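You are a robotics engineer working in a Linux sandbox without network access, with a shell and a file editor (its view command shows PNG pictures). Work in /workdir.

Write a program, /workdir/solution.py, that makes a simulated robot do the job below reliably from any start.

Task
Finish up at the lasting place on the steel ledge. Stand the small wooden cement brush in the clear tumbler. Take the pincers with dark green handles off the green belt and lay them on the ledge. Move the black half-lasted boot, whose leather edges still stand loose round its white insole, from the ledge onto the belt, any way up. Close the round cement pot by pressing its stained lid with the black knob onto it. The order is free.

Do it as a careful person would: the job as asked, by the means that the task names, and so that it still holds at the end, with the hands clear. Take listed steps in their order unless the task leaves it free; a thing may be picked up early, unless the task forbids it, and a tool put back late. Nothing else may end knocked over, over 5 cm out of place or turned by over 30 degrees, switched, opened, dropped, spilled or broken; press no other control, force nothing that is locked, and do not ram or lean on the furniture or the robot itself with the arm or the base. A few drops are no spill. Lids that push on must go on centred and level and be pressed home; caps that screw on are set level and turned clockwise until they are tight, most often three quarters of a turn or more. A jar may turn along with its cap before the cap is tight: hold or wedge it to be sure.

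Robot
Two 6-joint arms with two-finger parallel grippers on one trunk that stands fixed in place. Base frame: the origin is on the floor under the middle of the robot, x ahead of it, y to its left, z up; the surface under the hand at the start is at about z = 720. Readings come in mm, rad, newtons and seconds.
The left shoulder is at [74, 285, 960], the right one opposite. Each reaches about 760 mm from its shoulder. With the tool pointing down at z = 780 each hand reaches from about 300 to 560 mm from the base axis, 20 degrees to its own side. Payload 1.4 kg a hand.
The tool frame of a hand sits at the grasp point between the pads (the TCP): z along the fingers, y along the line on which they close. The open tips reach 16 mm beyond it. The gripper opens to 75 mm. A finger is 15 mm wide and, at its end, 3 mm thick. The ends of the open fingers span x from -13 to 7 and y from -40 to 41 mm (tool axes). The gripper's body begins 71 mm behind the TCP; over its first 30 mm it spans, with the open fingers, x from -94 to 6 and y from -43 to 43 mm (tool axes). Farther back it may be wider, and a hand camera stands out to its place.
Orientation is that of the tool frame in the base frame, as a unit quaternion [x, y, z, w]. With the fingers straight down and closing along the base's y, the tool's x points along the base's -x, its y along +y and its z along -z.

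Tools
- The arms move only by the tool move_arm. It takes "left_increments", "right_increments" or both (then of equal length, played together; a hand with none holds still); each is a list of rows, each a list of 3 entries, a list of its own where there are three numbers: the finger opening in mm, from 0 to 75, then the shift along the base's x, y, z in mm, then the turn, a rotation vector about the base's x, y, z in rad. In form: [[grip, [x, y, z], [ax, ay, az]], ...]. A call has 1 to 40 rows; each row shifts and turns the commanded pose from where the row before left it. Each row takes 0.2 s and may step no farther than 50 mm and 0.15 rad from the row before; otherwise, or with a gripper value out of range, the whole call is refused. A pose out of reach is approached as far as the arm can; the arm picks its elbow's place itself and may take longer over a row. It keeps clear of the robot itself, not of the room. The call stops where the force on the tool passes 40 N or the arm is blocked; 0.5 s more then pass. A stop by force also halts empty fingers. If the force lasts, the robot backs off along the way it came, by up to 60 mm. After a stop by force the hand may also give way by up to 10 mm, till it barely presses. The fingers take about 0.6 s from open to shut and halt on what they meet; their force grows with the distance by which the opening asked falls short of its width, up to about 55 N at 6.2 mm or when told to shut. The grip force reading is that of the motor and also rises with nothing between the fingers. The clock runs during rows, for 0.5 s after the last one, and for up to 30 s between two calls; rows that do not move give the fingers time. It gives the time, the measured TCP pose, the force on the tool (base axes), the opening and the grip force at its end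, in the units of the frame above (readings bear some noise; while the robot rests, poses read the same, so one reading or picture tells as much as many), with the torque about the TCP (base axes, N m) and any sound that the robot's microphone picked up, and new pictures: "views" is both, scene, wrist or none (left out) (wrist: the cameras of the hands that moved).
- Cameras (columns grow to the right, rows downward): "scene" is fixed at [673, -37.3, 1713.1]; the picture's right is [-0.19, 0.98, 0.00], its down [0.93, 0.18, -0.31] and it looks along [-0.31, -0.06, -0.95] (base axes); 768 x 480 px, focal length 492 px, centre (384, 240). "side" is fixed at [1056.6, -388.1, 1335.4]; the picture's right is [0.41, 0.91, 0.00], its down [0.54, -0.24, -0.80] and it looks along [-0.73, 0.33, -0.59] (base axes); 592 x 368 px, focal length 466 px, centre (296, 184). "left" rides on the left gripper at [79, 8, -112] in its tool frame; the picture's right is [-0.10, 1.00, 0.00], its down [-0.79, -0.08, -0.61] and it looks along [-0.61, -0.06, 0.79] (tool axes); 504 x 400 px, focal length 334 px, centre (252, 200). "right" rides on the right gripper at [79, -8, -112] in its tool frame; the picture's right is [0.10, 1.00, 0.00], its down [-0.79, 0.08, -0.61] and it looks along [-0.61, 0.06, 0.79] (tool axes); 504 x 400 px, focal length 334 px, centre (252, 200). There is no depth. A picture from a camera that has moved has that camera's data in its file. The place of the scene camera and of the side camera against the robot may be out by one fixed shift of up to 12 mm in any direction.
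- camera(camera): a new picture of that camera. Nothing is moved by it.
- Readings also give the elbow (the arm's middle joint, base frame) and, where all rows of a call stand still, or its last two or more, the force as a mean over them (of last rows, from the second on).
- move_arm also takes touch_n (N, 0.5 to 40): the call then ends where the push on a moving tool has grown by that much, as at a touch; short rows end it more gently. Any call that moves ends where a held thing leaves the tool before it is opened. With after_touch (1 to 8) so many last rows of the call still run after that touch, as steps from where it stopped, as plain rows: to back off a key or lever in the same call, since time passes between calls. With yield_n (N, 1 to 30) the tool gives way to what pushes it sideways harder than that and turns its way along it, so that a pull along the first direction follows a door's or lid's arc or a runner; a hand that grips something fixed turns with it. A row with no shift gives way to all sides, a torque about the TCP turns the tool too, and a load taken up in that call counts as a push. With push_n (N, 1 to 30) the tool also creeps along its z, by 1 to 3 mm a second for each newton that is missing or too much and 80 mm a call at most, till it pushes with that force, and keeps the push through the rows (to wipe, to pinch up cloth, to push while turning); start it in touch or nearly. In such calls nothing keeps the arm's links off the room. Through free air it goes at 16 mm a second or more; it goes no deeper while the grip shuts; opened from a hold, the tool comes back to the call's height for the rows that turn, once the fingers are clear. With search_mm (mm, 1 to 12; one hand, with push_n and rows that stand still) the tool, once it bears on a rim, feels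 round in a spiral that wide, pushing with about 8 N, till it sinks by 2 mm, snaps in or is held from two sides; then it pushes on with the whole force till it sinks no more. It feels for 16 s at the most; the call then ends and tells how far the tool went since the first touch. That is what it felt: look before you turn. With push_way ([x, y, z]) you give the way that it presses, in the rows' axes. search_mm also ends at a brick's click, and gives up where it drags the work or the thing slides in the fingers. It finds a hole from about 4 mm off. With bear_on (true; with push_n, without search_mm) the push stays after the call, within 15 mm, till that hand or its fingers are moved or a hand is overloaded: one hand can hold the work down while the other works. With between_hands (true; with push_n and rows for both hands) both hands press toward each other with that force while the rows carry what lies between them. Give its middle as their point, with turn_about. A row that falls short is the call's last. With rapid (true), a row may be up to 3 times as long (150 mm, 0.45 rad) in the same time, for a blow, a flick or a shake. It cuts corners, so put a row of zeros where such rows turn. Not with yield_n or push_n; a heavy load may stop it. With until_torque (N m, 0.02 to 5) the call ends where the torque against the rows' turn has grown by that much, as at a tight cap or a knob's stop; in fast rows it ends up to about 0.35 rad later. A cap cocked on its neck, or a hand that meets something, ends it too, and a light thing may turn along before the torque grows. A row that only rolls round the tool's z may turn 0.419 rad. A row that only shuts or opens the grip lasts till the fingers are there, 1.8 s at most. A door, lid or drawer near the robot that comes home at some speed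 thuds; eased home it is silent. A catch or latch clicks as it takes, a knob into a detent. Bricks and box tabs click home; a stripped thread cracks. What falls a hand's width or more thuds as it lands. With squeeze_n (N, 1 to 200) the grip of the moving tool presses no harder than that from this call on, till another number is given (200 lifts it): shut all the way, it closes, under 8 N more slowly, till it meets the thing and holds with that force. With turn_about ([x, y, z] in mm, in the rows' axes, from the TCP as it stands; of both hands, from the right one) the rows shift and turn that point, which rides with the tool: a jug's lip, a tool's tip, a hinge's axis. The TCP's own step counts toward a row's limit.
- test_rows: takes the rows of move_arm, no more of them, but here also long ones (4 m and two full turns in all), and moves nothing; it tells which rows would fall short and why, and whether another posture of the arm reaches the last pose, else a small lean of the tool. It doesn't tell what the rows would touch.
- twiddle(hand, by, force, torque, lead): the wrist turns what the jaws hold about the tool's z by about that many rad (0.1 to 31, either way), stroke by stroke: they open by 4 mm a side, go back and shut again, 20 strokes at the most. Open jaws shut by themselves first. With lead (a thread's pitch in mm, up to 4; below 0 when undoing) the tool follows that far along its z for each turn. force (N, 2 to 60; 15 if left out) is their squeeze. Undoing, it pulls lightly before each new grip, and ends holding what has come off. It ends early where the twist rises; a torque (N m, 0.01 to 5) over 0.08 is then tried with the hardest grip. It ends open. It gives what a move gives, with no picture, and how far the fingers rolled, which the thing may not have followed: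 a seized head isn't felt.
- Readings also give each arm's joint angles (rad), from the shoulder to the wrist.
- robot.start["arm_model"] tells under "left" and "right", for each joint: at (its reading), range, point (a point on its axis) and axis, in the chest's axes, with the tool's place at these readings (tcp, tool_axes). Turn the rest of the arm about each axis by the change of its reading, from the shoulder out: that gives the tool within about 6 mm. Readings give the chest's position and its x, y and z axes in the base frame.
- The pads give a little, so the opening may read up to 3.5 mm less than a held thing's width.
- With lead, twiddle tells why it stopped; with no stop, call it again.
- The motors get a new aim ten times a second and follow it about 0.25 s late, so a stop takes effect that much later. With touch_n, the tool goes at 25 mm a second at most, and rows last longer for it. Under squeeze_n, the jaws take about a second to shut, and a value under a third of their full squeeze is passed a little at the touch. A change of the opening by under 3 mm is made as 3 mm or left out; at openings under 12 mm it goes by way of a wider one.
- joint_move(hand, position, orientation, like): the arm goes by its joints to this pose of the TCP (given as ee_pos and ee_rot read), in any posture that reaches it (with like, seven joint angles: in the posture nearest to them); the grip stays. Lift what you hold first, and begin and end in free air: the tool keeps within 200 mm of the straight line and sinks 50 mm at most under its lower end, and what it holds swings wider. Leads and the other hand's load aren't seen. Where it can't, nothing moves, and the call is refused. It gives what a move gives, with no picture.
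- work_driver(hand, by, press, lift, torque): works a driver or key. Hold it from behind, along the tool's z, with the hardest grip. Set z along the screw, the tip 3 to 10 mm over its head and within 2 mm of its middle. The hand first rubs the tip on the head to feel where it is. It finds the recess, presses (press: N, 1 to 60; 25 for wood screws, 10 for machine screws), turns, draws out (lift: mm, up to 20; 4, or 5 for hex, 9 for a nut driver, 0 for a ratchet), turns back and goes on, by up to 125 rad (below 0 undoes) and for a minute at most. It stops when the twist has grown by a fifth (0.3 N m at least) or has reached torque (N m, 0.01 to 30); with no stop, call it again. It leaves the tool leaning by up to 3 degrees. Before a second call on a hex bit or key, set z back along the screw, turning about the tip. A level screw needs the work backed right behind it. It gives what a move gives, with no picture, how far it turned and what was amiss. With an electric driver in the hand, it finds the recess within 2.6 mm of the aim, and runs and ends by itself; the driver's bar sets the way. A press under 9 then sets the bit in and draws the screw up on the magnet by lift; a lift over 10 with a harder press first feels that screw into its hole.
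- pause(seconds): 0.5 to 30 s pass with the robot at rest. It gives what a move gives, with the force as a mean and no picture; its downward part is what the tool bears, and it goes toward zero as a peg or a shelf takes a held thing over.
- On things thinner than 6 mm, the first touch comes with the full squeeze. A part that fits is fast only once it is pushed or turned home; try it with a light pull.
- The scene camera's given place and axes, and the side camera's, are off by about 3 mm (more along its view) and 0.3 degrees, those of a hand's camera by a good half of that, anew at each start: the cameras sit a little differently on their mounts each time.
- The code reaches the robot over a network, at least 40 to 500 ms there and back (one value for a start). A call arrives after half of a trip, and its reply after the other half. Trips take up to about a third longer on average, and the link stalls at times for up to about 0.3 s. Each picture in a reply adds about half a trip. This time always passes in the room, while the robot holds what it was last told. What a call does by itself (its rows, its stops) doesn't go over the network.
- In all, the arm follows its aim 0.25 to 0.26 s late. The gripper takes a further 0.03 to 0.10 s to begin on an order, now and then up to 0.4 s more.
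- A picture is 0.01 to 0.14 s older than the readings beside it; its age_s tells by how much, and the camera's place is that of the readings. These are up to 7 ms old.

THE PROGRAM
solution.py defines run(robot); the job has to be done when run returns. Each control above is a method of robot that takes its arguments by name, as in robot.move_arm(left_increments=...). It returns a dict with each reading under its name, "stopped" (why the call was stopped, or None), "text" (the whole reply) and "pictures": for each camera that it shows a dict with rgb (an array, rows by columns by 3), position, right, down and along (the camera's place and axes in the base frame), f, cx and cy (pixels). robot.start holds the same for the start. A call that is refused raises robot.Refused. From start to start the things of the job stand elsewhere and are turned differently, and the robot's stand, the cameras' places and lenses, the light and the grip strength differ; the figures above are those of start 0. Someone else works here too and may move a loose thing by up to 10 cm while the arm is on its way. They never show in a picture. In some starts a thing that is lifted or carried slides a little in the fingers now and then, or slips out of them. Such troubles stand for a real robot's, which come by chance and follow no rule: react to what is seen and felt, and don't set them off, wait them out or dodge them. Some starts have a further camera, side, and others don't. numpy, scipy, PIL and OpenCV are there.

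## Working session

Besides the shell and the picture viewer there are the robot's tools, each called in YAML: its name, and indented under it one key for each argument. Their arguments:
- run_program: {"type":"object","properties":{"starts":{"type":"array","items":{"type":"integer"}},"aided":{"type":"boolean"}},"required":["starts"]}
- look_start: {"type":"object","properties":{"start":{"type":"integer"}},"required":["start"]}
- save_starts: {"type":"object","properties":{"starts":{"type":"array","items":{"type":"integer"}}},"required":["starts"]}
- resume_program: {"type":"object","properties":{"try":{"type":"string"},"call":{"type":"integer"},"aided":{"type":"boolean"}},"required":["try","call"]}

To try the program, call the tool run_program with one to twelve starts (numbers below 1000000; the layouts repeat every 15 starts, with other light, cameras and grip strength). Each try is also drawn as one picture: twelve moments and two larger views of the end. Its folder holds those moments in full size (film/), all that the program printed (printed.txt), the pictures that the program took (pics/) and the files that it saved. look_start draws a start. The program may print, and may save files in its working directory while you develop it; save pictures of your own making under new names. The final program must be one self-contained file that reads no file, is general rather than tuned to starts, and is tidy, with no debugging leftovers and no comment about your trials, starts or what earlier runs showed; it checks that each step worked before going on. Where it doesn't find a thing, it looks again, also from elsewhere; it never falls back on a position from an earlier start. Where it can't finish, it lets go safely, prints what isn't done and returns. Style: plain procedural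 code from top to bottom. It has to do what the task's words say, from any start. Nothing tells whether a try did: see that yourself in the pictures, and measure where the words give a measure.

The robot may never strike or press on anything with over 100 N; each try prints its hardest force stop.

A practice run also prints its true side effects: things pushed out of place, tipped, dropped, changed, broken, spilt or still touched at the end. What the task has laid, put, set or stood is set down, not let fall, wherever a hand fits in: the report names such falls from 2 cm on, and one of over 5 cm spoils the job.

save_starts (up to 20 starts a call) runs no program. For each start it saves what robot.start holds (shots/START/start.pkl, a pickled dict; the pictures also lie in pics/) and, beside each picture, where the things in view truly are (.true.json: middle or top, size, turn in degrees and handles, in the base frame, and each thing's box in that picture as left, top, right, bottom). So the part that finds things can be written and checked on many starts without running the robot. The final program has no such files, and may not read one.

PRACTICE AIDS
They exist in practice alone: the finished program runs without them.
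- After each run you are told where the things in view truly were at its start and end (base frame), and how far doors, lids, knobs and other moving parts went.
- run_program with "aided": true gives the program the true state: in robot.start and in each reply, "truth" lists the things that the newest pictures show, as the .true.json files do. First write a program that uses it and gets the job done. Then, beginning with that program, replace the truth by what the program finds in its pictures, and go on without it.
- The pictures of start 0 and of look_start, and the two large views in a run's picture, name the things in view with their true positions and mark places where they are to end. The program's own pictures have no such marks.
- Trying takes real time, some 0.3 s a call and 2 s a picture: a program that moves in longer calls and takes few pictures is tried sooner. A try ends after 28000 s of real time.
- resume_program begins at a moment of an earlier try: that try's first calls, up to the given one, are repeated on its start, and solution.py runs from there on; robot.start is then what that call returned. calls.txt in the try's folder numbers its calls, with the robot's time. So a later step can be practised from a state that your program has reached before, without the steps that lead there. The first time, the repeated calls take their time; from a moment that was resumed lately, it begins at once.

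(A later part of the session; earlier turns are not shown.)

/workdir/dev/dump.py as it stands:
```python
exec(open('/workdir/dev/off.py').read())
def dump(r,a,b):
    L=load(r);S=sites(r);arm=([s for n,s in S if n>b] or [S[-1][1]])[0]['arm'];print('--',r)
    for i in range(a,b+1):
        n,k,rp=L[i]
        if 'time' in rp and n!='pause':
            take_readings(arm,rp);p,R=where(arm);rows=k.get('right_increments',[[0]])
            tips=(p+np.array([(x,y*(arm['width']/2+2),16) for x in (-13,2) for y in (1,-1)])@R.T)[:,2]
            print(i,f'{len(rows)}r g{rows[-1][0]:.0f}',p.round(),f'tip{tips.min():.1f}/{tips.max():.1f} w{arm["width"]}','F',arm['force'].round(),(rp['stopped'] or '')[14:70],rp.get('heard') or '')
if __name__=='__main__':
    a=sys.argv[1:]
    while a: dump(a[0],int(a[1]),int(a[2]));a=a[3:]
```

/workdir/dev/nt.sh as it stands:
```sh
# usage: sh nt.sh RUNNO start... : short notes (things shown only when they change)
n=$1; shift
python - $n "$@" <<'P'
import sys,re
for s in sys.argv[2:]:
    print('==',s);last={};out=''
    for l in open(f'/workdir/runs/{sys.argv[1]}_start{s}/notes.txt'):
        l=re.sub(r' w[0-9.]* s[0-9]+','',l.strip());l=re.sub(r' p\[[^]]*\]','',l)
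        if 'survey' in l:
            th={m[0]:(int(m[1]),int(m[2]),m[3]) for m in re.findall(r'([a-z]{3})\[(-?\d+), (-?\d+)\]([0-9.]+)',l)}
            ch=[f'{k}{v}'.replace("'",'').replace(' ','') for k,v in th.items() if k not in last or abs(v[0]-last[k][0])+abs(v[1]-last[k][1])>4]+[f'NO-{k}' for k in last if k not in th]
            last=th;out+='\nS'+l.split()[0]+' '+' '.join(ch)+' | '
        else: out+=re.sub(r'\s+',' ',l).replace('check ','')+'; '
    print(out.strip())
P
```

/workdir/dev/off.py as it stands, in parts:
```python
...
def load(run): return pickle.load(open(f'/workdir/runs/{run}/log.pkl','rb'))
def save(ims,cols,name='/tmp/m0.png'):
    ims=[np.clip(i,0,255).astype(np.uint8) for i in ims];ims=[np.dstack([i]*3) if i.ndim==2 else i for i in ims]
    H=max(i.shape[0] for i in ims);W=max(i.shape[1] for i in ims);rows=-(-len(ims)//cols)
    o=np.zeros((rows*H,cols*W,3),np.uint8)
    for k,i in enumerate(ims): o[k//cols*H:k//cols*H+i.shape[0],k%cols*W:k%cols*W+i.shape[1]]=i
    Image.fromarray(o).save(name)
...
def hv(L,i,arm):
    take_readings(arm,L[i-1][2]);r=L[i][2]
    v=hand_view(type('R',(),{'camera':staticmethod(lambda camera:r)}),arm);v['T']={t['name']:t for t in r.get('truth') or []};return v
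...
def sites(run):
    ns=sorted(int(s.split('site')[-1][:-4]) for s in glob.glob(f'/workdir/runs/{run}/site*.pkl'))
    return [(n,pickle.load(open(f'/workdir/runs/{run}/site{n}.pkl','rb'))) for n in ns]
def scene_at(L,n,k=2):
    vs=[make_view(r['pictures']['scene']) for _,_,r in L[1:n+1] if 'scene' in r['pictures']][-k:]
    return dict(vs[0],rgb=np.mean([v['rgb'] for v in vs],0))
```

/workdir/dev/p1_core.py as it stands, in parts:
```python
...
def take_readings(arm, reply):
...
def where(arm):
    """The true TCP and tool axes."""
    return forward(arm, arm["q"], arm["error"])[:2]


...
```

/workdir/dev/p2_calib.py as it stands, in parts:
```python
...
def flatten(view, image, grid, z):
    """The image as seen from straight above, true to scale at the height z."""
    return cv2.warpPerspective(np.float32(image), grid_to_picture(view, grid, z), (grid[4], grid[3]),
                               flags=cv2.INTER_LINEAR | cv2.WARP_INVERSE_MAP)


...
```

run_program:
  starts: [147,139,145,137,141,140]

```text
start 147: the program ran to its end; ended at 361 s after 208 calls; force stops 0; side effects: none; picture: runs/022_start147/film.png
truly, at the start (base frame, mm): cement brush middle [507.0, -260.0, 720.0], turned 0.0 degrees; tea glass top [315.0, 220.0, 732.0], turned 62.0 degrees; lasting pincers middle [602.0, -112.0, 724.0], turned 101.0 degrees; steel ledge top [357.0, 400.0, 720.0], turned 0.0 degrees; half-lasted boot middle [380.0, -131.0, 755.0], turned -89.0 degrees; cement pot middle [296.0, -395.0, 751.0], turned -103.0 degrees; outer ball margin of the first open boot middle [297.0, -153.0, 799.0], turned to 72.0 degrees (shut 0.0, open 125.0); outer heel margin of the first open boot middle [296.0, -80.0, 790.0], turned to 72.0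 degrees (shut 0.0, open 125.0); inner ball margin of the first open boot middle [291.0, -159.0, 731.0], turned to 72.0 degrees (shut 0.0, open 125.0); inner heel margin of the first open boot middle [291.0, -85.0, 730.0], turned to 72.0 degrees (shut 0.0, open 125.0); tumbler middle [315.0, 220.0, 766.0], turned 62.0 degrees; cement pot lid middle [560.0, -350.0, 733.0], turned 0.0 degrees; lasted boot middle [566.0, 166.0, 749.0], turned 84.0 degrees; green pincer handle middle [628.0, -114.0, 724.0], turned to 12.9 degrees (shut 0.0, open 32.0)
truly, at the end (base frame, mm): cement brush middle [496.0, -232.0, 721.0], turned 0.0 degrees; tea glass top [315.0, 220.0, 732.0], turned 62.0 degrees; lasting pincers middle [593.0, -111.0, 724.0], turned 95.0 degrees; steel ledge top [357.0, 400.0, 720.0], turned 0.0 degrees; half-lasted boot middle [380.0, -131.0, 755.0], turned -89.0 degrees; cement pot middle [301.0, -394.0, 751.0], turned -101.0 degrees; cement pot lid middle [301.0, -394.0, 792.0], turned -17.0 degrees; flask cap middle [202.0, 772.0, 636.0], turned 0.0 degrees; tumbler middle [315.0, 220.0, 766.0], turned 62.0 degrees
truly, parts that move: outer ball margin of the first open boot turns from 0 (shut) to 125 (open) degrees: 72 at the start, 72 to 72 on the way, 72 at the end; outer heel margin of the first open boot turns from 0 (shut) to 125 (open) degrees: 72 at the start, 72 to 72 on the way, 72 at the end; inner ball margin of the first open boot turns from 0 (shut) to 125 (open) degrees: 72 at the start, 72 to 72 on the way, 72 at the end; inner heel margin of the first open boot turns from 0 (shut) to 125 (open) degrees: 72 at the start, 72 to 72 on the way, 72 at the end; green pincer handle turns from 0 (shut) to 32 (open) degrees: 12.9 at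 the start, 12.8 to 12.9 on the way, 12.8 at the end; start button slides from 0 (shut) to 4 (open) mm: -0 at the start, -0 to -0 on the way, -0 at the end; belt direction switch turns from -40 (shut) to 40 (open) degrees: -40 at the start, -40 to -40 on the way, -40 at the end; stop button slides from 0 (shut) to 4 (open) mm: -0 at the start, -0 to -0 on the way, -0 at the end
Trouble in standing the brush in the tumbler: the brush is out of reach
Trouble in standing the brush in the tumbler: the brush is out of reach
Trouble in standing the brush in the tumbler: the brush is out of reach
Trouble in standing the brush in the tumbler: the brush is out of reach
Trouble in standing the brush in the tumbler: the brush is out of reach
Trouble in standing the brush in the tumbler: the brush is out of reach
Trouble in moving the boot onto the belt: there is no room for the boot on the belt
Trouble in moving the boot onto the belt: there is no room for the boot on the belt
Trouble in moving the boot onto the belt: there is no room for the boot on the belt
Trouble in moving the boot onto the belt: there is no room for the boot on the belt
Trouble in moving the boot onto the belt: there is no room for the boot on the belt
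Trouble in moving the boot onto the belt: there is no room for the boot on the belt
Trouble in laying the pincers on the ledge: there is no place for the pincers
Trouble in laying the pincers on the ledge: there is no place for the pincers
Trouble in laying the pincers on the ledge: there is no place for the pincers
Trouble in laying the pincers on the ledge: there is no place for the pincers
Trouble in laying the pincers on the ledge: there is no place for the pincers
Not done: standing the brush in the tumbler; moving the boot onto the belt; laying the pincers on the ledge

start 139: the program ran to its end; ended at 402 s after 252 calls; force stops 0; side effects: none; picture: runs/022_start139/film.png
truly, at the start (base frame, mm): cement brush middle [507.0, -360.0, 720.0], turned 0.0 degrees; tea glass top [389.0, 45.0, 732.0], turned -138.0 degrees; lasting pincers middle [618.0, -225.0, 724.0], turned -111.0 degrees; steel ledge top [357.0, 300.0, 720.0], turned 0.0 degrees; half-lasted boot middle [380.0, -231.0, 755.0], turned -89.0 degrees; cement pot middle [388.0, -521.0, 751.0], turned 164.0 degrees; tumbler middle [389.0, 45.0, 766.0], turned -138.0 degrees; outer heel margin of the first open boot middle [296.0, -180.0, 790.0], turned to 72.0 degrees (shut 0.0, open 125.0); inner heel margin of the first open boot middle [291.0, -185.0, 730.0], turned to 72.0 degrees (shut 0.0, open 125.0); outer ball margin of the first open boot middle [297.0, -253.0, 799.0], turned to 72.0 degrees (shut 0.0, open 125.0); lasted boot middle [566.0, 66.0, 749.0], turned 84.0 degrees; inner ball margin of the first open boot middle [291.0, -259.0, 731.0], turned to 72.0 degrees (shut 0.0, open 125.0); cement pot lid middle [560.0, -450.0, 733.0], turned 0.0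 degrees; start button middle [601.0, -767.0, 788.0], slid to -0.0 (shut 0.0, open 4.0); green pincer handle middle [597.0, -210.0, 724.0], turned to 12.9 degrees (shut 0.0, open 32.0)
truly, at the end (base frame, mm): cement brush middle [410.0, 76.0, 816.0], turned 151.0 degrees; tea glass top [392.0, 49.0, 732.0], turned -138.0 degrees; lasting pincers middle [367.0, -311.0, 728.0], turned -120.0 degrees; steel ledge top [357.0, 300.0, 720.0], turned 0.0 degrees; half-lasted boot middle [620.0, -234.0, 751.0], turned -87.0 degrees; cement pot middle [389.0, -521.0, 751.0], turned 164.0 degrees; cement pot lid middle [389.0, -521.0, 792.0], turned -17.0 degrees; flask cap middle [202.0, 672.0, 636.0], turned 0.0 degrees; green pincer handle middle [365.0, -297.0, 728.0], turned to 0.0 degrees (shut 0.0, open 32.0); vacuum flask middle [202.0, 672.0, 549.0], turned 0.0 degrees
truly, parts that move: outer heel margin of the first open boot turns from 0 (shut) to 125 (open) degrees: 72 at the start, 71.8 to 72 on the way, 71.8 at the end; inner heel margin of the first open boot turns from 0 (shut) to 125 (open) degrees: 72 at the start, 69.8 to 72.1 on the way, 70.1 at the end; outer ball margin of the first open boot turns from 0 (shut) to 125 (open) degrees: 72 at the start, 71.8 to 72 on the way, 71.8 at the end; inner ball margin of the first open boot turns from 0 (shut) to 125 (open) degrees: 72 at the start, 72 to 72.2 on the way, 72.2 at the end; start button slides from 0 (shut) to 4 (open) mm: -0 at the start, -0 to -0 on the way, -0 at the end; green pincer handle turns from 0 (shut) to 32 (open) degrees: 12.9 at the start, -0 to 12.9 on the way, 0 at the end; belt direction switch turns from -40 (shut) to 40 (open) degrees: -40 at the start, -40 to -40 on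 the way, -40 at the end; stop button slides from 0 (shut) to 4 (open) mm: -0 at the start, -0 to -0 on the way, -0 at the end
Trouble in moving the boot onto the belt: a pose is out of reach
All done.

start 145: the program ran to its end; ended at 345 s after 218 calls; force stops 0; side effects: none; picture: runs/022_start145/film.png
truly, at the start (base frame, mm): cement brush middle [407.0, -310.0, 720.0], turned 0.0 degrees; tea glass top [279.0, 20.0, 732.0], turned -143.0 degrees; lasting pincers middle [545.0, -136.0, 724.0], turned -168.0 degrees; steel ledge top [257.0, 350.0, 720.0], turned 0.0 degrees; half-lasted boot middle [280.0, -181.0, 755.0], turned -89.0 degrees; cement pot middle [252.0, -406.0, 751.0], turned 42.0 degrees; tumbler middle [279.0, 20.0, 766.0], turned -143.0 degrees; outer heel margin of the first open boot middle [196.0, -130.0, 790.0], turned to 72.0 degrees (shut 0.0, open 125.0); outer ball margin of the first open boot middle [197.0, -203.0, 799.0], turned to 72.0 degrees (shut 0.0, open 125.0); inner heel margin of the first open boot middle [191.0, -135.0, 730.0], turned to 72.0 degrees (shut 0.0, open 125.0); lasted boot middle [466.0, 116.0, 749.0], turned 84.0 degrees; cement pot lid middle [460.0, -400.0, 733.0], turned 0.0 degrees; green pincer handle middle [546.0, -110.0, 724.0], turned to 12.9 degrees (shut 0.0, open 32.0); lasted boot middle [590.0, 192.0, 749.0], turned 102.0 degrees
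truly, at the end (base frame, mm): cement brush middle [292.0, 52.0, 814.0], turned 160.0 degrees; tea glass top [280.0, 22.0, 732.0], turned -143.0 degrees; lasting pincers middle [259.0, -212.0, 728.0], turned -90.0 degrees; steel ledge top [257.0, 350.0, 720.0], turned 0.0 degrees; half-lasted boot middle [518.0, -170.0, 751.0], turned -83.0 degrees; cement pot middle [252.0, -406.0, 751.0], turned 41.0 degrees; cement pot lid middle [252.0, -406.0, 792.0], turned -15.0 degrees; lasted boot middle [476.0, 446.0, 779.0], turned -19.0 degrees; stop button middle [501.0, -783.0, 788.0], slid to -0.0 (shut 0.0, open 4.0); green pincer handle middle [249.0, -200.0, 728.0], turned to 0.0 degrees (shut 0.0, open 32.0)
truly, parts that move: outer heel margin of the first open boot turns from 0 (shut) to 125 (open) degrees: 72 at the start, 71.8 to 72 on the way, 71.8 at the end; outer ball margin of the first open boot turns from 0 (shut) to 125 (open) degrees: 72 at the start, 71.8 to 72 on the way, 71.8 at the end; inner heel margin of the first open boot turns from 0 (shut) to 125 (open) degrees: 72 at the start, 72 to 72.2 on the way, 72.2 at the end; green pincer handle turns from 0 (shut) to 32 (open) degrees: 12.9 at the start, -0 to 12.9 on the way, 0 at the end; inner ball margin of the first open boot turns from 0 (shut) to 125 (open) degrees: 72.2 at the start, 72.2 to 72.2 on the way, 72.2 at the end; stop button slides from 0 (shut) to 4 (open) mm: -0 at the start, -0 to -0 on the way, -0 at the end
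Trouble in moving the boot onto the belt: a pose is out of reach
All done.

start 137: the program ran to its end; ended at 348 s after 221 calls; force stops 0; side effects: none; picture: runs/022_start137/film.png
truly, at the start (base frame, mm): cement brush middle [457.0, -310.0, 720.0], turned 0.0 degrees; tea glass top [351.0, 8.0, 732.0], turned -12.0 degrees; lasting pincers middle [691.0, -161.0, 724.0], turned -145.0 degrees; steel ledge top [307.0, 350.0, 720.0], turned 0.0 degrees; half-lasted boot middle [330.0, -181.0, 755.0], turned -89.0 degrees; cement pot middle [292.0, -403.0, 751.0], turned -164.0 degrees; tumbler middle [351.0, 8.0, 766.0], turned -12.0 degrees; outer heel margin of the first open boot middle [246.0, -130.0, 790.0], turned to 72.0 degrees (shut 0.0, open 125.0); outer ball margin of the first open boot middle [247.0, -203.0, 799.0], turned to 72.0 degrees (shut 0.0, open 125.0); inner heel margin of the first open boot middle [241.0, -135.0, 730.0], turned to 72.0 degrees (shut 0.0, open 125.0); inner ball margin of the first open boot middle [241.0, -209.0, 731.0], turned to 72.0 degrees (shut 0.0, open 125.0); lasted boot middle [516.0, 116.0, 749.0], turned 84.0 degrees; cement pot lid middle [510.0, -400.0, 733.0], turned 0.0 degrees
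truly, at the end (base frame, mm): cement brush middle [374.0, 40.0, 817.0], turned 150.0 degrees; tea glass top [355.0, 13.0, 732.0], turned -13.0 degrees; lasting pincers middle [303.0, -243.0, 728.0], turned -135.0 degrees; steel ledge top [307.0, 350.0, 720.0], turned 0.0 degrees; half-lasted boot middle [559.0, -194.0, 751.0], turned -84.0 degrees; cement pot middle [292.0, -402.0, 751.0], turned -164.0 degrees; cement pot lid middle [292.0, -402.0, 792.0], turned -13.0 degrees; flask cap middle [152.0, 722.0, 636.0], turned 0.0 degrees; lasted boot middle [526.0, 446.0, 779.0], turned -19.0 degrees; lasted boot middle [543.0, 638.0, 779.0], turned 2.0 degrees; green pincer handle middle [305.0, -228.0, 728.0], turned to 0.0 degrees (shut 0.0, open 32.0); start button middle [551.0, -717.0, 788.0], slid to -0.0 (shut 0.0, open 4.0)
truly, parts that move: outer heel margin of the first open boot turns from 0 (shut) to 125 (open) degrees: 72 at the start, 71.8 to 72 on the way, 71.8 at the end; outer ball margin of the first open boot turns from 0 (shut) to 125 (open) degrees: 72 at the start, 71.9 to 72 on the way, 71.9 at the end; inner heel margin of the first open boot turns from 0 (shut) to 125 (open) degrees: 72 at the start, 72 to 72.1 on the way, 72.1 at the end; inner ball margin of the first open boot turns from 0 (shut) to 125 (open) degrees: 72 at the start, 72 to 72.1 on the way, 72.1 at the end; start button slides from 0 (shut) to 4 (open) mm: -0 at the start, -0 to -0 on the way, -0 at the end; green pincer handle turns from 0 (shut) to 32 (open) degrees: 12.9 at the start, -0 to 12.9 on the way, 0 at the end; belt direction switch turns from -40 (shut) to 40 (open) degrees: -40 at the start, -40 to -40 on the way, -40 at the end; stop button slides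 from 0 (shut) to 4 (open) mm: -0 at the start, -0 to -0 on the way, -0 at the end
All done.

start 141: the program ran to its end; ended at 521 s after 267 calls; force stops 0; side effects: pincers on the floor; pincers was dropped, not set down; picture: runs/022_start141/film.png
truly, at the start (base frame, mm): cement brush middle [507.0, -310.0, 720.0], turned 0.0 degrees; tea glass top [285.0, 201.0, 732.0], turned 166.0 degrees; lasting pincers middle [617.0, -220.0, 724.0], turned 92.0 degrees; steel ledge top [357.0, 350.0, 720.0], turned 0.0 degrees; half-lasted boot middle [380.0, -181.0, 755.0], turned -89.0 degrees; cement pot middle [353.0, -392.0, 751.0], turned 99.0 degrees; outer ball margin of the first open boot middle [297.0, -203.0, 799.0], turned to 72.0 degrees (shut 0.0, open 125.0); inner ball margin of the first open boot middle [291.0, -209.0, 731.0], turned to 72.0 degrees (shut 0.0, open 125.0); outer heel margin of the first open boot middle [296.0, -130.0, 790.0], turned to 72.0 degrees (shut 0.0, open 125.0); inner heel margin of the first open boot middle [291.0, -135.0, 730.0], turned to 72.0 degrees (shut 0.0, open 125.0); tumbler middle [285.0, 201.0, 766.0], turned 166.0 degrees; cement pot lid middle [560.0, -400.0, 733.0], turned 0.0 degrees; lasted boot middle [566.0, 116.0, 749.0], turned 84.0 degrees; green pincer handle middle [642.0, -226.0, 724.0], turned to 12.9 degrees (shut 0.0, open 32.0)
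truly, at the end (base frame, mm): cement brush middle [295.0, 235.0, 816.0], turned 165.0 degrees; tea glass top [286.0, 204.0, 732.0], turned 166.0 degrees; lasting pincers middle [-31.0, -1598.0, 8.0], turned -111.0 degrees; steel ledge top [357.0, 350.0, 720.0], turned 0.0 degrees; half-lasted boot middle [625.0, -178.0, 751.0], turned -87.0 degrees; cement pot middle [353.0, -389.0, 751.0], turned 100.0 degrees; lasted boot middle [566.0, 116.0, 749.0], turned 84.0 degrees; outer heel margin of the first open boot middle [539.0, -131.0, 786.0], turned to 71.8 degrees (shut 0.0, open 125.0); inner heel margin of the first open boot middle [534.0, -137.0, 726.0], turned to 70.1 degrees (shut 0.0, open 125.0); lasted boot middle [690.0, 192.0, 749.0], turned 102.0 degrees; outer ball margin of the first open boot middle [543.0, -204.0, 795.0], turned to 71.8 degrees (shut 0.0, open 125.0); inner ball margin of the first open boot middle [538.0, -210.0, 727.0], turned to 72.2 degrees (shut 0.0, open 125.0); tumbler middle [286.0, 204.0, 766.0], turned 166.0 degrees; lasted boot middle [576.0, 446.0, 779.0], turned -19.0 degrees
truly, parts that move: outer ball margin of the first open boot turns from 0 (shut) to 125 (open) degrees: 72 at the start, 71.8 to 72 on the way, 71.8 at the end; inner ball margin of the first open boot turns from 0 (shut) to 125 (open) degrees: 72 at the start, 72 to 72.2 on the way, 72.2 at the end; outer heel margin of the first open boot turns from 0 (shut) to 125 (open) degrees: 72 at the start, 71.8 to 72 on the way, 71.8 at the end; inner heel margin of the first open boot turns from 0 (shut) to 125 (open) degrees: 72 at the start, 69.6 to 72 on the way, 70.1 at the end; green pincer handle turns from 0 (shut) to 32 (open) degrees: 12.9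 at the start, 12.7 to 32 on the way, 32 at the end; start button slides from 0 (shut) to 4 (open) mm: -0 at the start, -0 to -0 on the way, -0 at the end; belt direction switch turns from -40 (shut) to 40 (open) degrees: -40 at the start, -40 to -40 on the way, -40 at the end; belt speed dial turns from -60 (shut) to 60 (open) degrees: -60 at the start, -60 to -60 on the way, -60 at the end
Trouble in moving the boot onto the belt: the pincers is not in the fingers as it should be
Not done: laying the pincers on the ledge

start 140: the program ran to its end; ended at 381 s after 246 calls; force stops 0; side effects: none; picture: runs/022_start140/film.png
truly, at the start (base frame, mm): cement brush middle [507.0, -260.0, 720.0], turned 0.0 degrees; tea glass top [410.0, 115.0, 732.0], turned -100.0 degrees; lasting pincers middle [585.0, -131.0, 724.0], turned -81.0 degrees; steel ledge top [357.0, 400.0, 720.0], turned 0.0 degrees; half-lasted boot middle [380.0, -131.0, 755.0], turned -89.0 degrees; cement pot middle [352.0, -341.0, 751.0], turned -95.0 degrees; outer heel margin of the first open boot middle [296.0, -80.0, 790.0], turned to 72.0 degrees (shut 0.0, open 125.0); outer ball margin of the first open boot middle [297.0, -153.0, 799.0], turned to 72.0 degrees (shut 0.0, open 125.0); tumbler middle [410.0, 115.0, 766.0], turned -100.0 degrees; inner heel margin of the first open boot middle [291.0, -85.0, 730.0], turned to 72.0 degrees (shut 0.0, open 125.0); inner ball margin of the first open boot middle [291.0, -159.0, 731.0], turned to 72.0 degrees (shut 0.0, open 125.0); lasted boot middle [566.0, 166.0, 749.0], turned 84.0 degrees; green pincer handle middle [559.0, -128.0, 724.0], turned to 12.9 degrees (shut 0.0, open 32.0); cement pot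 lid middle [560.0, -350.0, 733.0], turned 0.0 degrees
truly, at the end (base frame, mm): cement brush middle [429.0, 143.0, 816.0], turned 154.0 degrees; tea glass top [411.0, 116.0, 732.0], turned -100.0 degrees; lasting pincers middle [363.0, -199.0, 728.0], turned -46.0 degrees; steel ledge top [357.0, 400.0, 720.0], turned 0.0 degrees; half-lasted boot middle [618.0, -125.0, 751.0], turned -87.0 degrees; cement pot middle [352.0, -341.0, 751.0], turned -95.0 degrees; cement pot lid middle [352.0, -341.0, 792.0], turned -3.0 degrees; flask cap middle [202.0, 772.0, 636.0], turned 0.0 degrees
truly, parts that move: outer heel margin of the first open boot turns from 0 (shut) to 125 (open) degrees: 72 at the start, 71.8 to 72 on the way, 71.8 at the end; outer ball margin of the first open boot turns from 0 (shut) to 125 (open) degrees: 72 at the start, 71.8 to 72 on the way, 71.8 at the end; inner heel margin of the first open boot turns from 0 (shut) to 125 (open) degrees: 72 at the start, 69.6 to 72.1 on the way, 70.1 at the end; inner ball margin of the first open boot turns from 0 (shut) to 125 (open) degrees: 72 at the start, 72 to 72.2 on the way, 72.2 at the end; green pincer handle turns from 0 (shut) to 32 (open) degrees: 12.9 at the start, -0 to 12.9 on the way, -0 at the end; start button slides from 0 (shut) to 4 (open) mm: -0 at the start, -0 to -0 on the way, -0 at the end; belt direction switch turns from -40 (shut) to 40 (open) degrees: -40 at the start, -40 to -40 on the way, -40 at the end; stop button slides from 0 (shut) to 4 (open) mm: -0 at the start, -0 to -0 on the way, -0 at the end
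Trouble in laying the pincers on the ledge: the arm stopped: stopped in row 7 (right hand): the held thing left the tool; the commanded pose is now the measured one
All done.
```

```bash
cd /workdir/dev && sh nt.sh 022 147 141 139 145 140 | sed -E 's/[0-9]+ (rim|over|contact|pressed|lid|pot|lag|scene) [^;]*; //g' | cut -c1-420 | grep -v '^S[0-9]*  | *$'
```

```text
== 147
S41 lid(567,-340,0.90) pot(298,-388,0.76) tum(318,228,0.83) bru(132,275,0.83) pin(611,-106,0.65) boo(320,-204,0.82) | 57 down [-0.3 -0. -3.1] F0; 58 shut 22.6; 89 circle F4; 90 circle F3; 
S107 lid(313,-382,0.59) pot(313,-382,0.59) | 110 tumbler [ 9. 18.] 0.89/1.00; 
S114  | 117 tumbler [ 9. 18.] 0.89/1.00; 
S121  | 124 tumbler [ 9. 18.] 0.89/1.00; 
S128  | 131 tumbler [ 9. 18.] 0.88/1.00; 
S135  | 138 tumbler [ 9. 18.] 0.89/1.00; 
S142  | 145 tumbler [ 7.5 18. ] 0.88/1.00; 
S161 bru(131,275,0.83) | 
S173  | 176 pincers [-1.1 8.6] 0.46/1.00; 
S188 pin(602,-106,0.64) | 
== 141
S38 lid(556,-390,0.93) pot(358,-380,0.80) tum(283,214,0.70) bru(503,-300,0.61) pin(618,-215,0.67) boo(316,-253,0.83) | 55 down [ 2. -0.4 1.4] F1; 56 shut 22.6; 
S93 lid(352,-380,0.58) pot(352,-380,0.58) | 96 tumbler [7.5 3. ] 0.85/1.00; 99 brush [-2. -1.] 0.38/0.47; 103 brush [0. 1.] 0.39/0.51; 113 down [ 3.9 -1.9 -4.9] F7; 114 shut 8.1; 135 stood 1.00 22 F1; 
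S139 bru(294,226,1.00) | 142 pincers [2. 1.] 0.54/0.77; 145 pincers [ 1. -3.] 0.52/0.76; 155 down [1.9 0.4 7.2] F9; 156 shut 0.0; 
S200 NO-pin | 203 boot [1. 6.] 0.71/1.00; 207 boot [ 1. -3.] 0.74/1.00; 214 down [-1.6 -0.1 -0.7] F2; 215 shut 38.4; 219 dragged F-3; 
S267 boo(565,-254,0.92) |
== 139
S38 lid(554,-454,0.93) pot(380,-530,0.71) tum(381,40,0.84) bru(500,-366,0.64) pin(609,-225,0.60) boo(311,-316,0.83) | 49 down [0.9 0.3 0.8] F2; 50 shut 22.4; 
S91 lid(387,-520,0.53) pot(387,-520,0.53) bru(482,-341,0.61) | 94 tumbler [6. 3.] 0.91/1.00; 97 brush [2. 1.] 0.68/0.83; 101 brush [-1. 1.] 0.74/0.87; 107 down [ 1.7 -1.2 -3.5] F9; 108 shut 7.6; 
S119 bru(498,-304,0.68) | 122 tumbler [7.5 1.5] 0.87/1.00; 125 brush [0. 1.] 0.29/0.44; 129 brush [0. 2.] 0.33/0.48; 137 down [ 0.2 1.4 -6.6] F9; 138 shut 8.0; 157 stood 1.00 22 F-2; 
S161 tum(384,44,0.79) bru(401,29,1.00) | 164 pincers [1. 5.] 0.53/0.73; 
S168  | 171 pincers [0. 3.] 0.55/0.75; 176 pincers [1. 0.] 0.45/0.70; 186 down [-1.4 -1.5 -6.9] F9; 187 shut 44.5; 
S199 pin(589,-480,0.60) | 202 boot [1. 2.] 0.76/1.00; 206 boot [ 0. -5.] 0.79/1.00; 208 down [ 0.7 -0.8 0.1] F3; 209 shut 41.2; 213 dragged F-2; 
S222 boo(558,-322,0.89) | 225 pincers [-5. 1.] 0.48/0.77; 229 pincers [ 1. -1.] 0.40/0.69; 240 down [ 2.8 -1.1 -7.5] F6; 241 shut 44.2; 
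S252 pin(367,-312,0.72) |
== 145
S38 lid(466,-396,0.92) pot(262,-402,0.67) tum(286,22,0.78) bru(413,-306,0.50) pin(555,-127,0.61) boo(225,-255,0.80) | 56 down [ 1.2 -0.3 -1.6] F0; 57 shut 22.1; 
S95 lid(260,-394,0.56) pot(260,-394,0.56) | 98 tumbler [-1.5 6. ] 0.89/1.00; 101 brush [-5. 2.] 0.34/0.45; 104 brush [0. 1.] 0.36/0.49; 109 down [-0.9 -0.3 -0.9] F9; 110 shut 7.5; 130 stood 1.00 22 F0; 
S134 tum(283,27,0.69) bru(286,47,1.00) | 137 pincers [4. 2.] 0.46/0.74; 141 pincers [2.7 2.9] 0.46/0.77; 
S145  | 148 pincers [1.9 1. ] 0.42/0.70; 152 pincers [-0.1 1. ] 0.44/0.75; 159 down [ 1.6 0.6 -0.3] F8; 160 shut 44.7; 
S171 pin(495,-398,0.59) | 174 boot [-8. -3.] 0.53/1.00; 178 boot [ 0. -2.] 0.63/1.00; 180 down [-0.2 -0.5 -0.3] F2; 181 shut 35.9; 185 dragged F-1; 
S194 boo(474,-252,0.93) | 197 pincers [1. 3.] 0.41/0.69; 201 pincers [-1. -1.] 0.41/0.71; 207 down [-0.2 -0.1 0.5] F9; 208 shut 43.7; 
S218 pin(267,-199,0.70) |
== 140
S38 lid(566,-357,0.91) pot(353,-350,0.78) tum(415,110,0.82) bru(512,-267,0.59) pin(586,-134,0.61) boo(322,-218,0.83) | 54 down [-0.3 0.3 -0.9] F-1; 55 shut 22.3; 
S92 lid(359,-346,0.55) pot(359,-346,0.55) | 95 tumbler [6. 0.] 0.87/1.00; 98 brush [-2. 0.] 0.36/0.46; 103 brush [0. 1.] 0.36/0.50; 111 down [ 1.8 -0.8 -4.9] F9; 112 shut 7.9; 131 stood 1.00 22 F1; 
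S135 bru(434,101,1.00) | 138 pincers [-1. 1.] 0.50/0.79; 143 pincers [0. 1.] 0.46/0.82; 153 down [ 1.9 0.6 -2.3] F8; 154 shut 45.4; 
S166 pin(560,-446,0.61) | 169 boot [5. 5.] 0.73/1.00; 174 boot [ 0. -3.] 0.75/1.00; 177 down [0.6 0.1 1. ] F2; 178 shut 38.9; 183 dragged F-1; 
S192 boo(567,-214,0.90) | 195 pincers [0. 6.] 0.48/0.74; 199 pincers [ 0. -1.] 0.46/0.71; 209 down [ 0.8 -0.5 -1.4] F8; 210 shut 43.2; 
S216 pin(547,-441,0.59) | 219 pincers [-3. -2.] 0.56/0.78; 224 pincers [0. 1.] 0.52/0.81; 234 down [ 0.5 -0.6 -2. ] F9; 235 shut 43.9; 
S246 pin(364,-197,0.65) |
```

```bash
cd /workdir/dev && python dump.py 022_start141 143 160; cat > /tmp/a.py <<'E'
exec(open('/workdir/dev/off.py').read())
r='022_start141';L=load(r);s=[s for n,s in sites(r) if n<142][-1];ims=[]
arm=[s for n,s in sites(r) if n>142][0]['arm']
for i in (142,145):
    v=hv(L,i,arm);ims.append(v['rgb']);print(where(arm)[1].round(2).tolist(),np.degrees(arm['q']).round())
take_readings(arm,L[155][2]);print(where(arm)[1].round(2).tolist(),np.degrees(arm['q']).round(),arm['read'][0])
b=s['things']['pincers'];print(b['at'],np.degrees(b['yaw']))
sc=scene_at(L,139);g=(470,-370,0.8,375,375)
im=np.ascontiguousarray(flatten(sc,sc['rgb'],g,724));p,R=where(arm)
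for y in (1,-1):
    P=p+np.array([(-13,y*37,16),(2,y*37,16)])@R.T;cv2.polylines(im,[np.int32((P[:,:2]-g[:2])[:,::-1]/0.8)],False,(255,0,0),2);print(P)
save(ims+[im],3)
E
python /tmp/a.py
```

```text
-- 022_start141
143 4r g75 [ 615. -213.  770.] tip750.9/756.3 w74.4 F [-6. -2.  1.]  
146 3r g75 [ 622. -218.  752.] tip731.6/738.6 w74.4 F [0. 1. 1.]  
147 1r g75 [ 617. -219.  739.] tip720.1/725.2 w74.4 F [ 3.  1. -0.]  
148 1r g75 [ 621. -220.  748.] tip728.0/734.5 w74.4 F [-8. -1.  1.]  
149 4r g75 [ 624. -220.  746.] tip725.7/733.1 w74.7 F [1. 1. 2.]  
150 2r g75 [ 624. -220.  745.] tip725.3/732.7 w74.7 F [-0.  0.  4.]  
151 2r g75 [ 624. -219.  745.] tip725.2/732.6 w74.7 F [-5.  1.  4.]  
152 2r g75 [ 623. -220.  744.] tip723.7/730.9 w74.7 F [1. 0. 6.]  
153 2r g75 [ 623. -219.  743.] tip723.2/730.4 w74.7 F [6. 2. 7.]  
154 2r g75 [ 623. -219.  743.] tip723.1/730.0 w74.7 F [-6. -1.  7.]  
155 2r g75 [ 623. -219.  743.] tip722.9/729.8 w74.7 F [-8. -0.  9.]  
156 6r g0 [ 622. -222.  730.] tip712.9/714.9 w0.0 F [-0.  1.  5.]  
157 4r g75 [ 638. -215.  734.] tip714.2/721.7 w41.5 F [1. 1. 4.]  
158 8r g75 [ 611. -212.  792.] tip773.4/777.7 w41.5 F [ 0. -1. -6.]  
159 40r g75 [ 201. -563.  971.] tip954.2/954.7 w41.5 F [ 2. -1. -3.]  
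[[0.41, -0.91, 0.1], [-0.91, -0.42, -0.06], [0.1, -0.07, -0.99]] [  14.   67.   37.   67.   94. -100.]
[[0.45, -0.89, 0.09], [-0.89, -0.45, -0.07], [0.1, -0.05, -0.99]] [  14.   74.   34.   64.   94. -103.]
[[0.44, -0.89, 0.11], [-0.89, -0.45, -0.07], [0.11, -0.07, -0.99]] [  13.   77.   34.   59.   94. -104.] [ 633.8 -224.7  753.2]
[ 616.7 -214.   726. ] 97.8724277251475
[[ 586.  -225.7  723.1]
 [ 592.7 -239.1  724.7]]
[[ 651.8 -192.2  728.1]
 [ 658.5 -205.6  729.7]]
```

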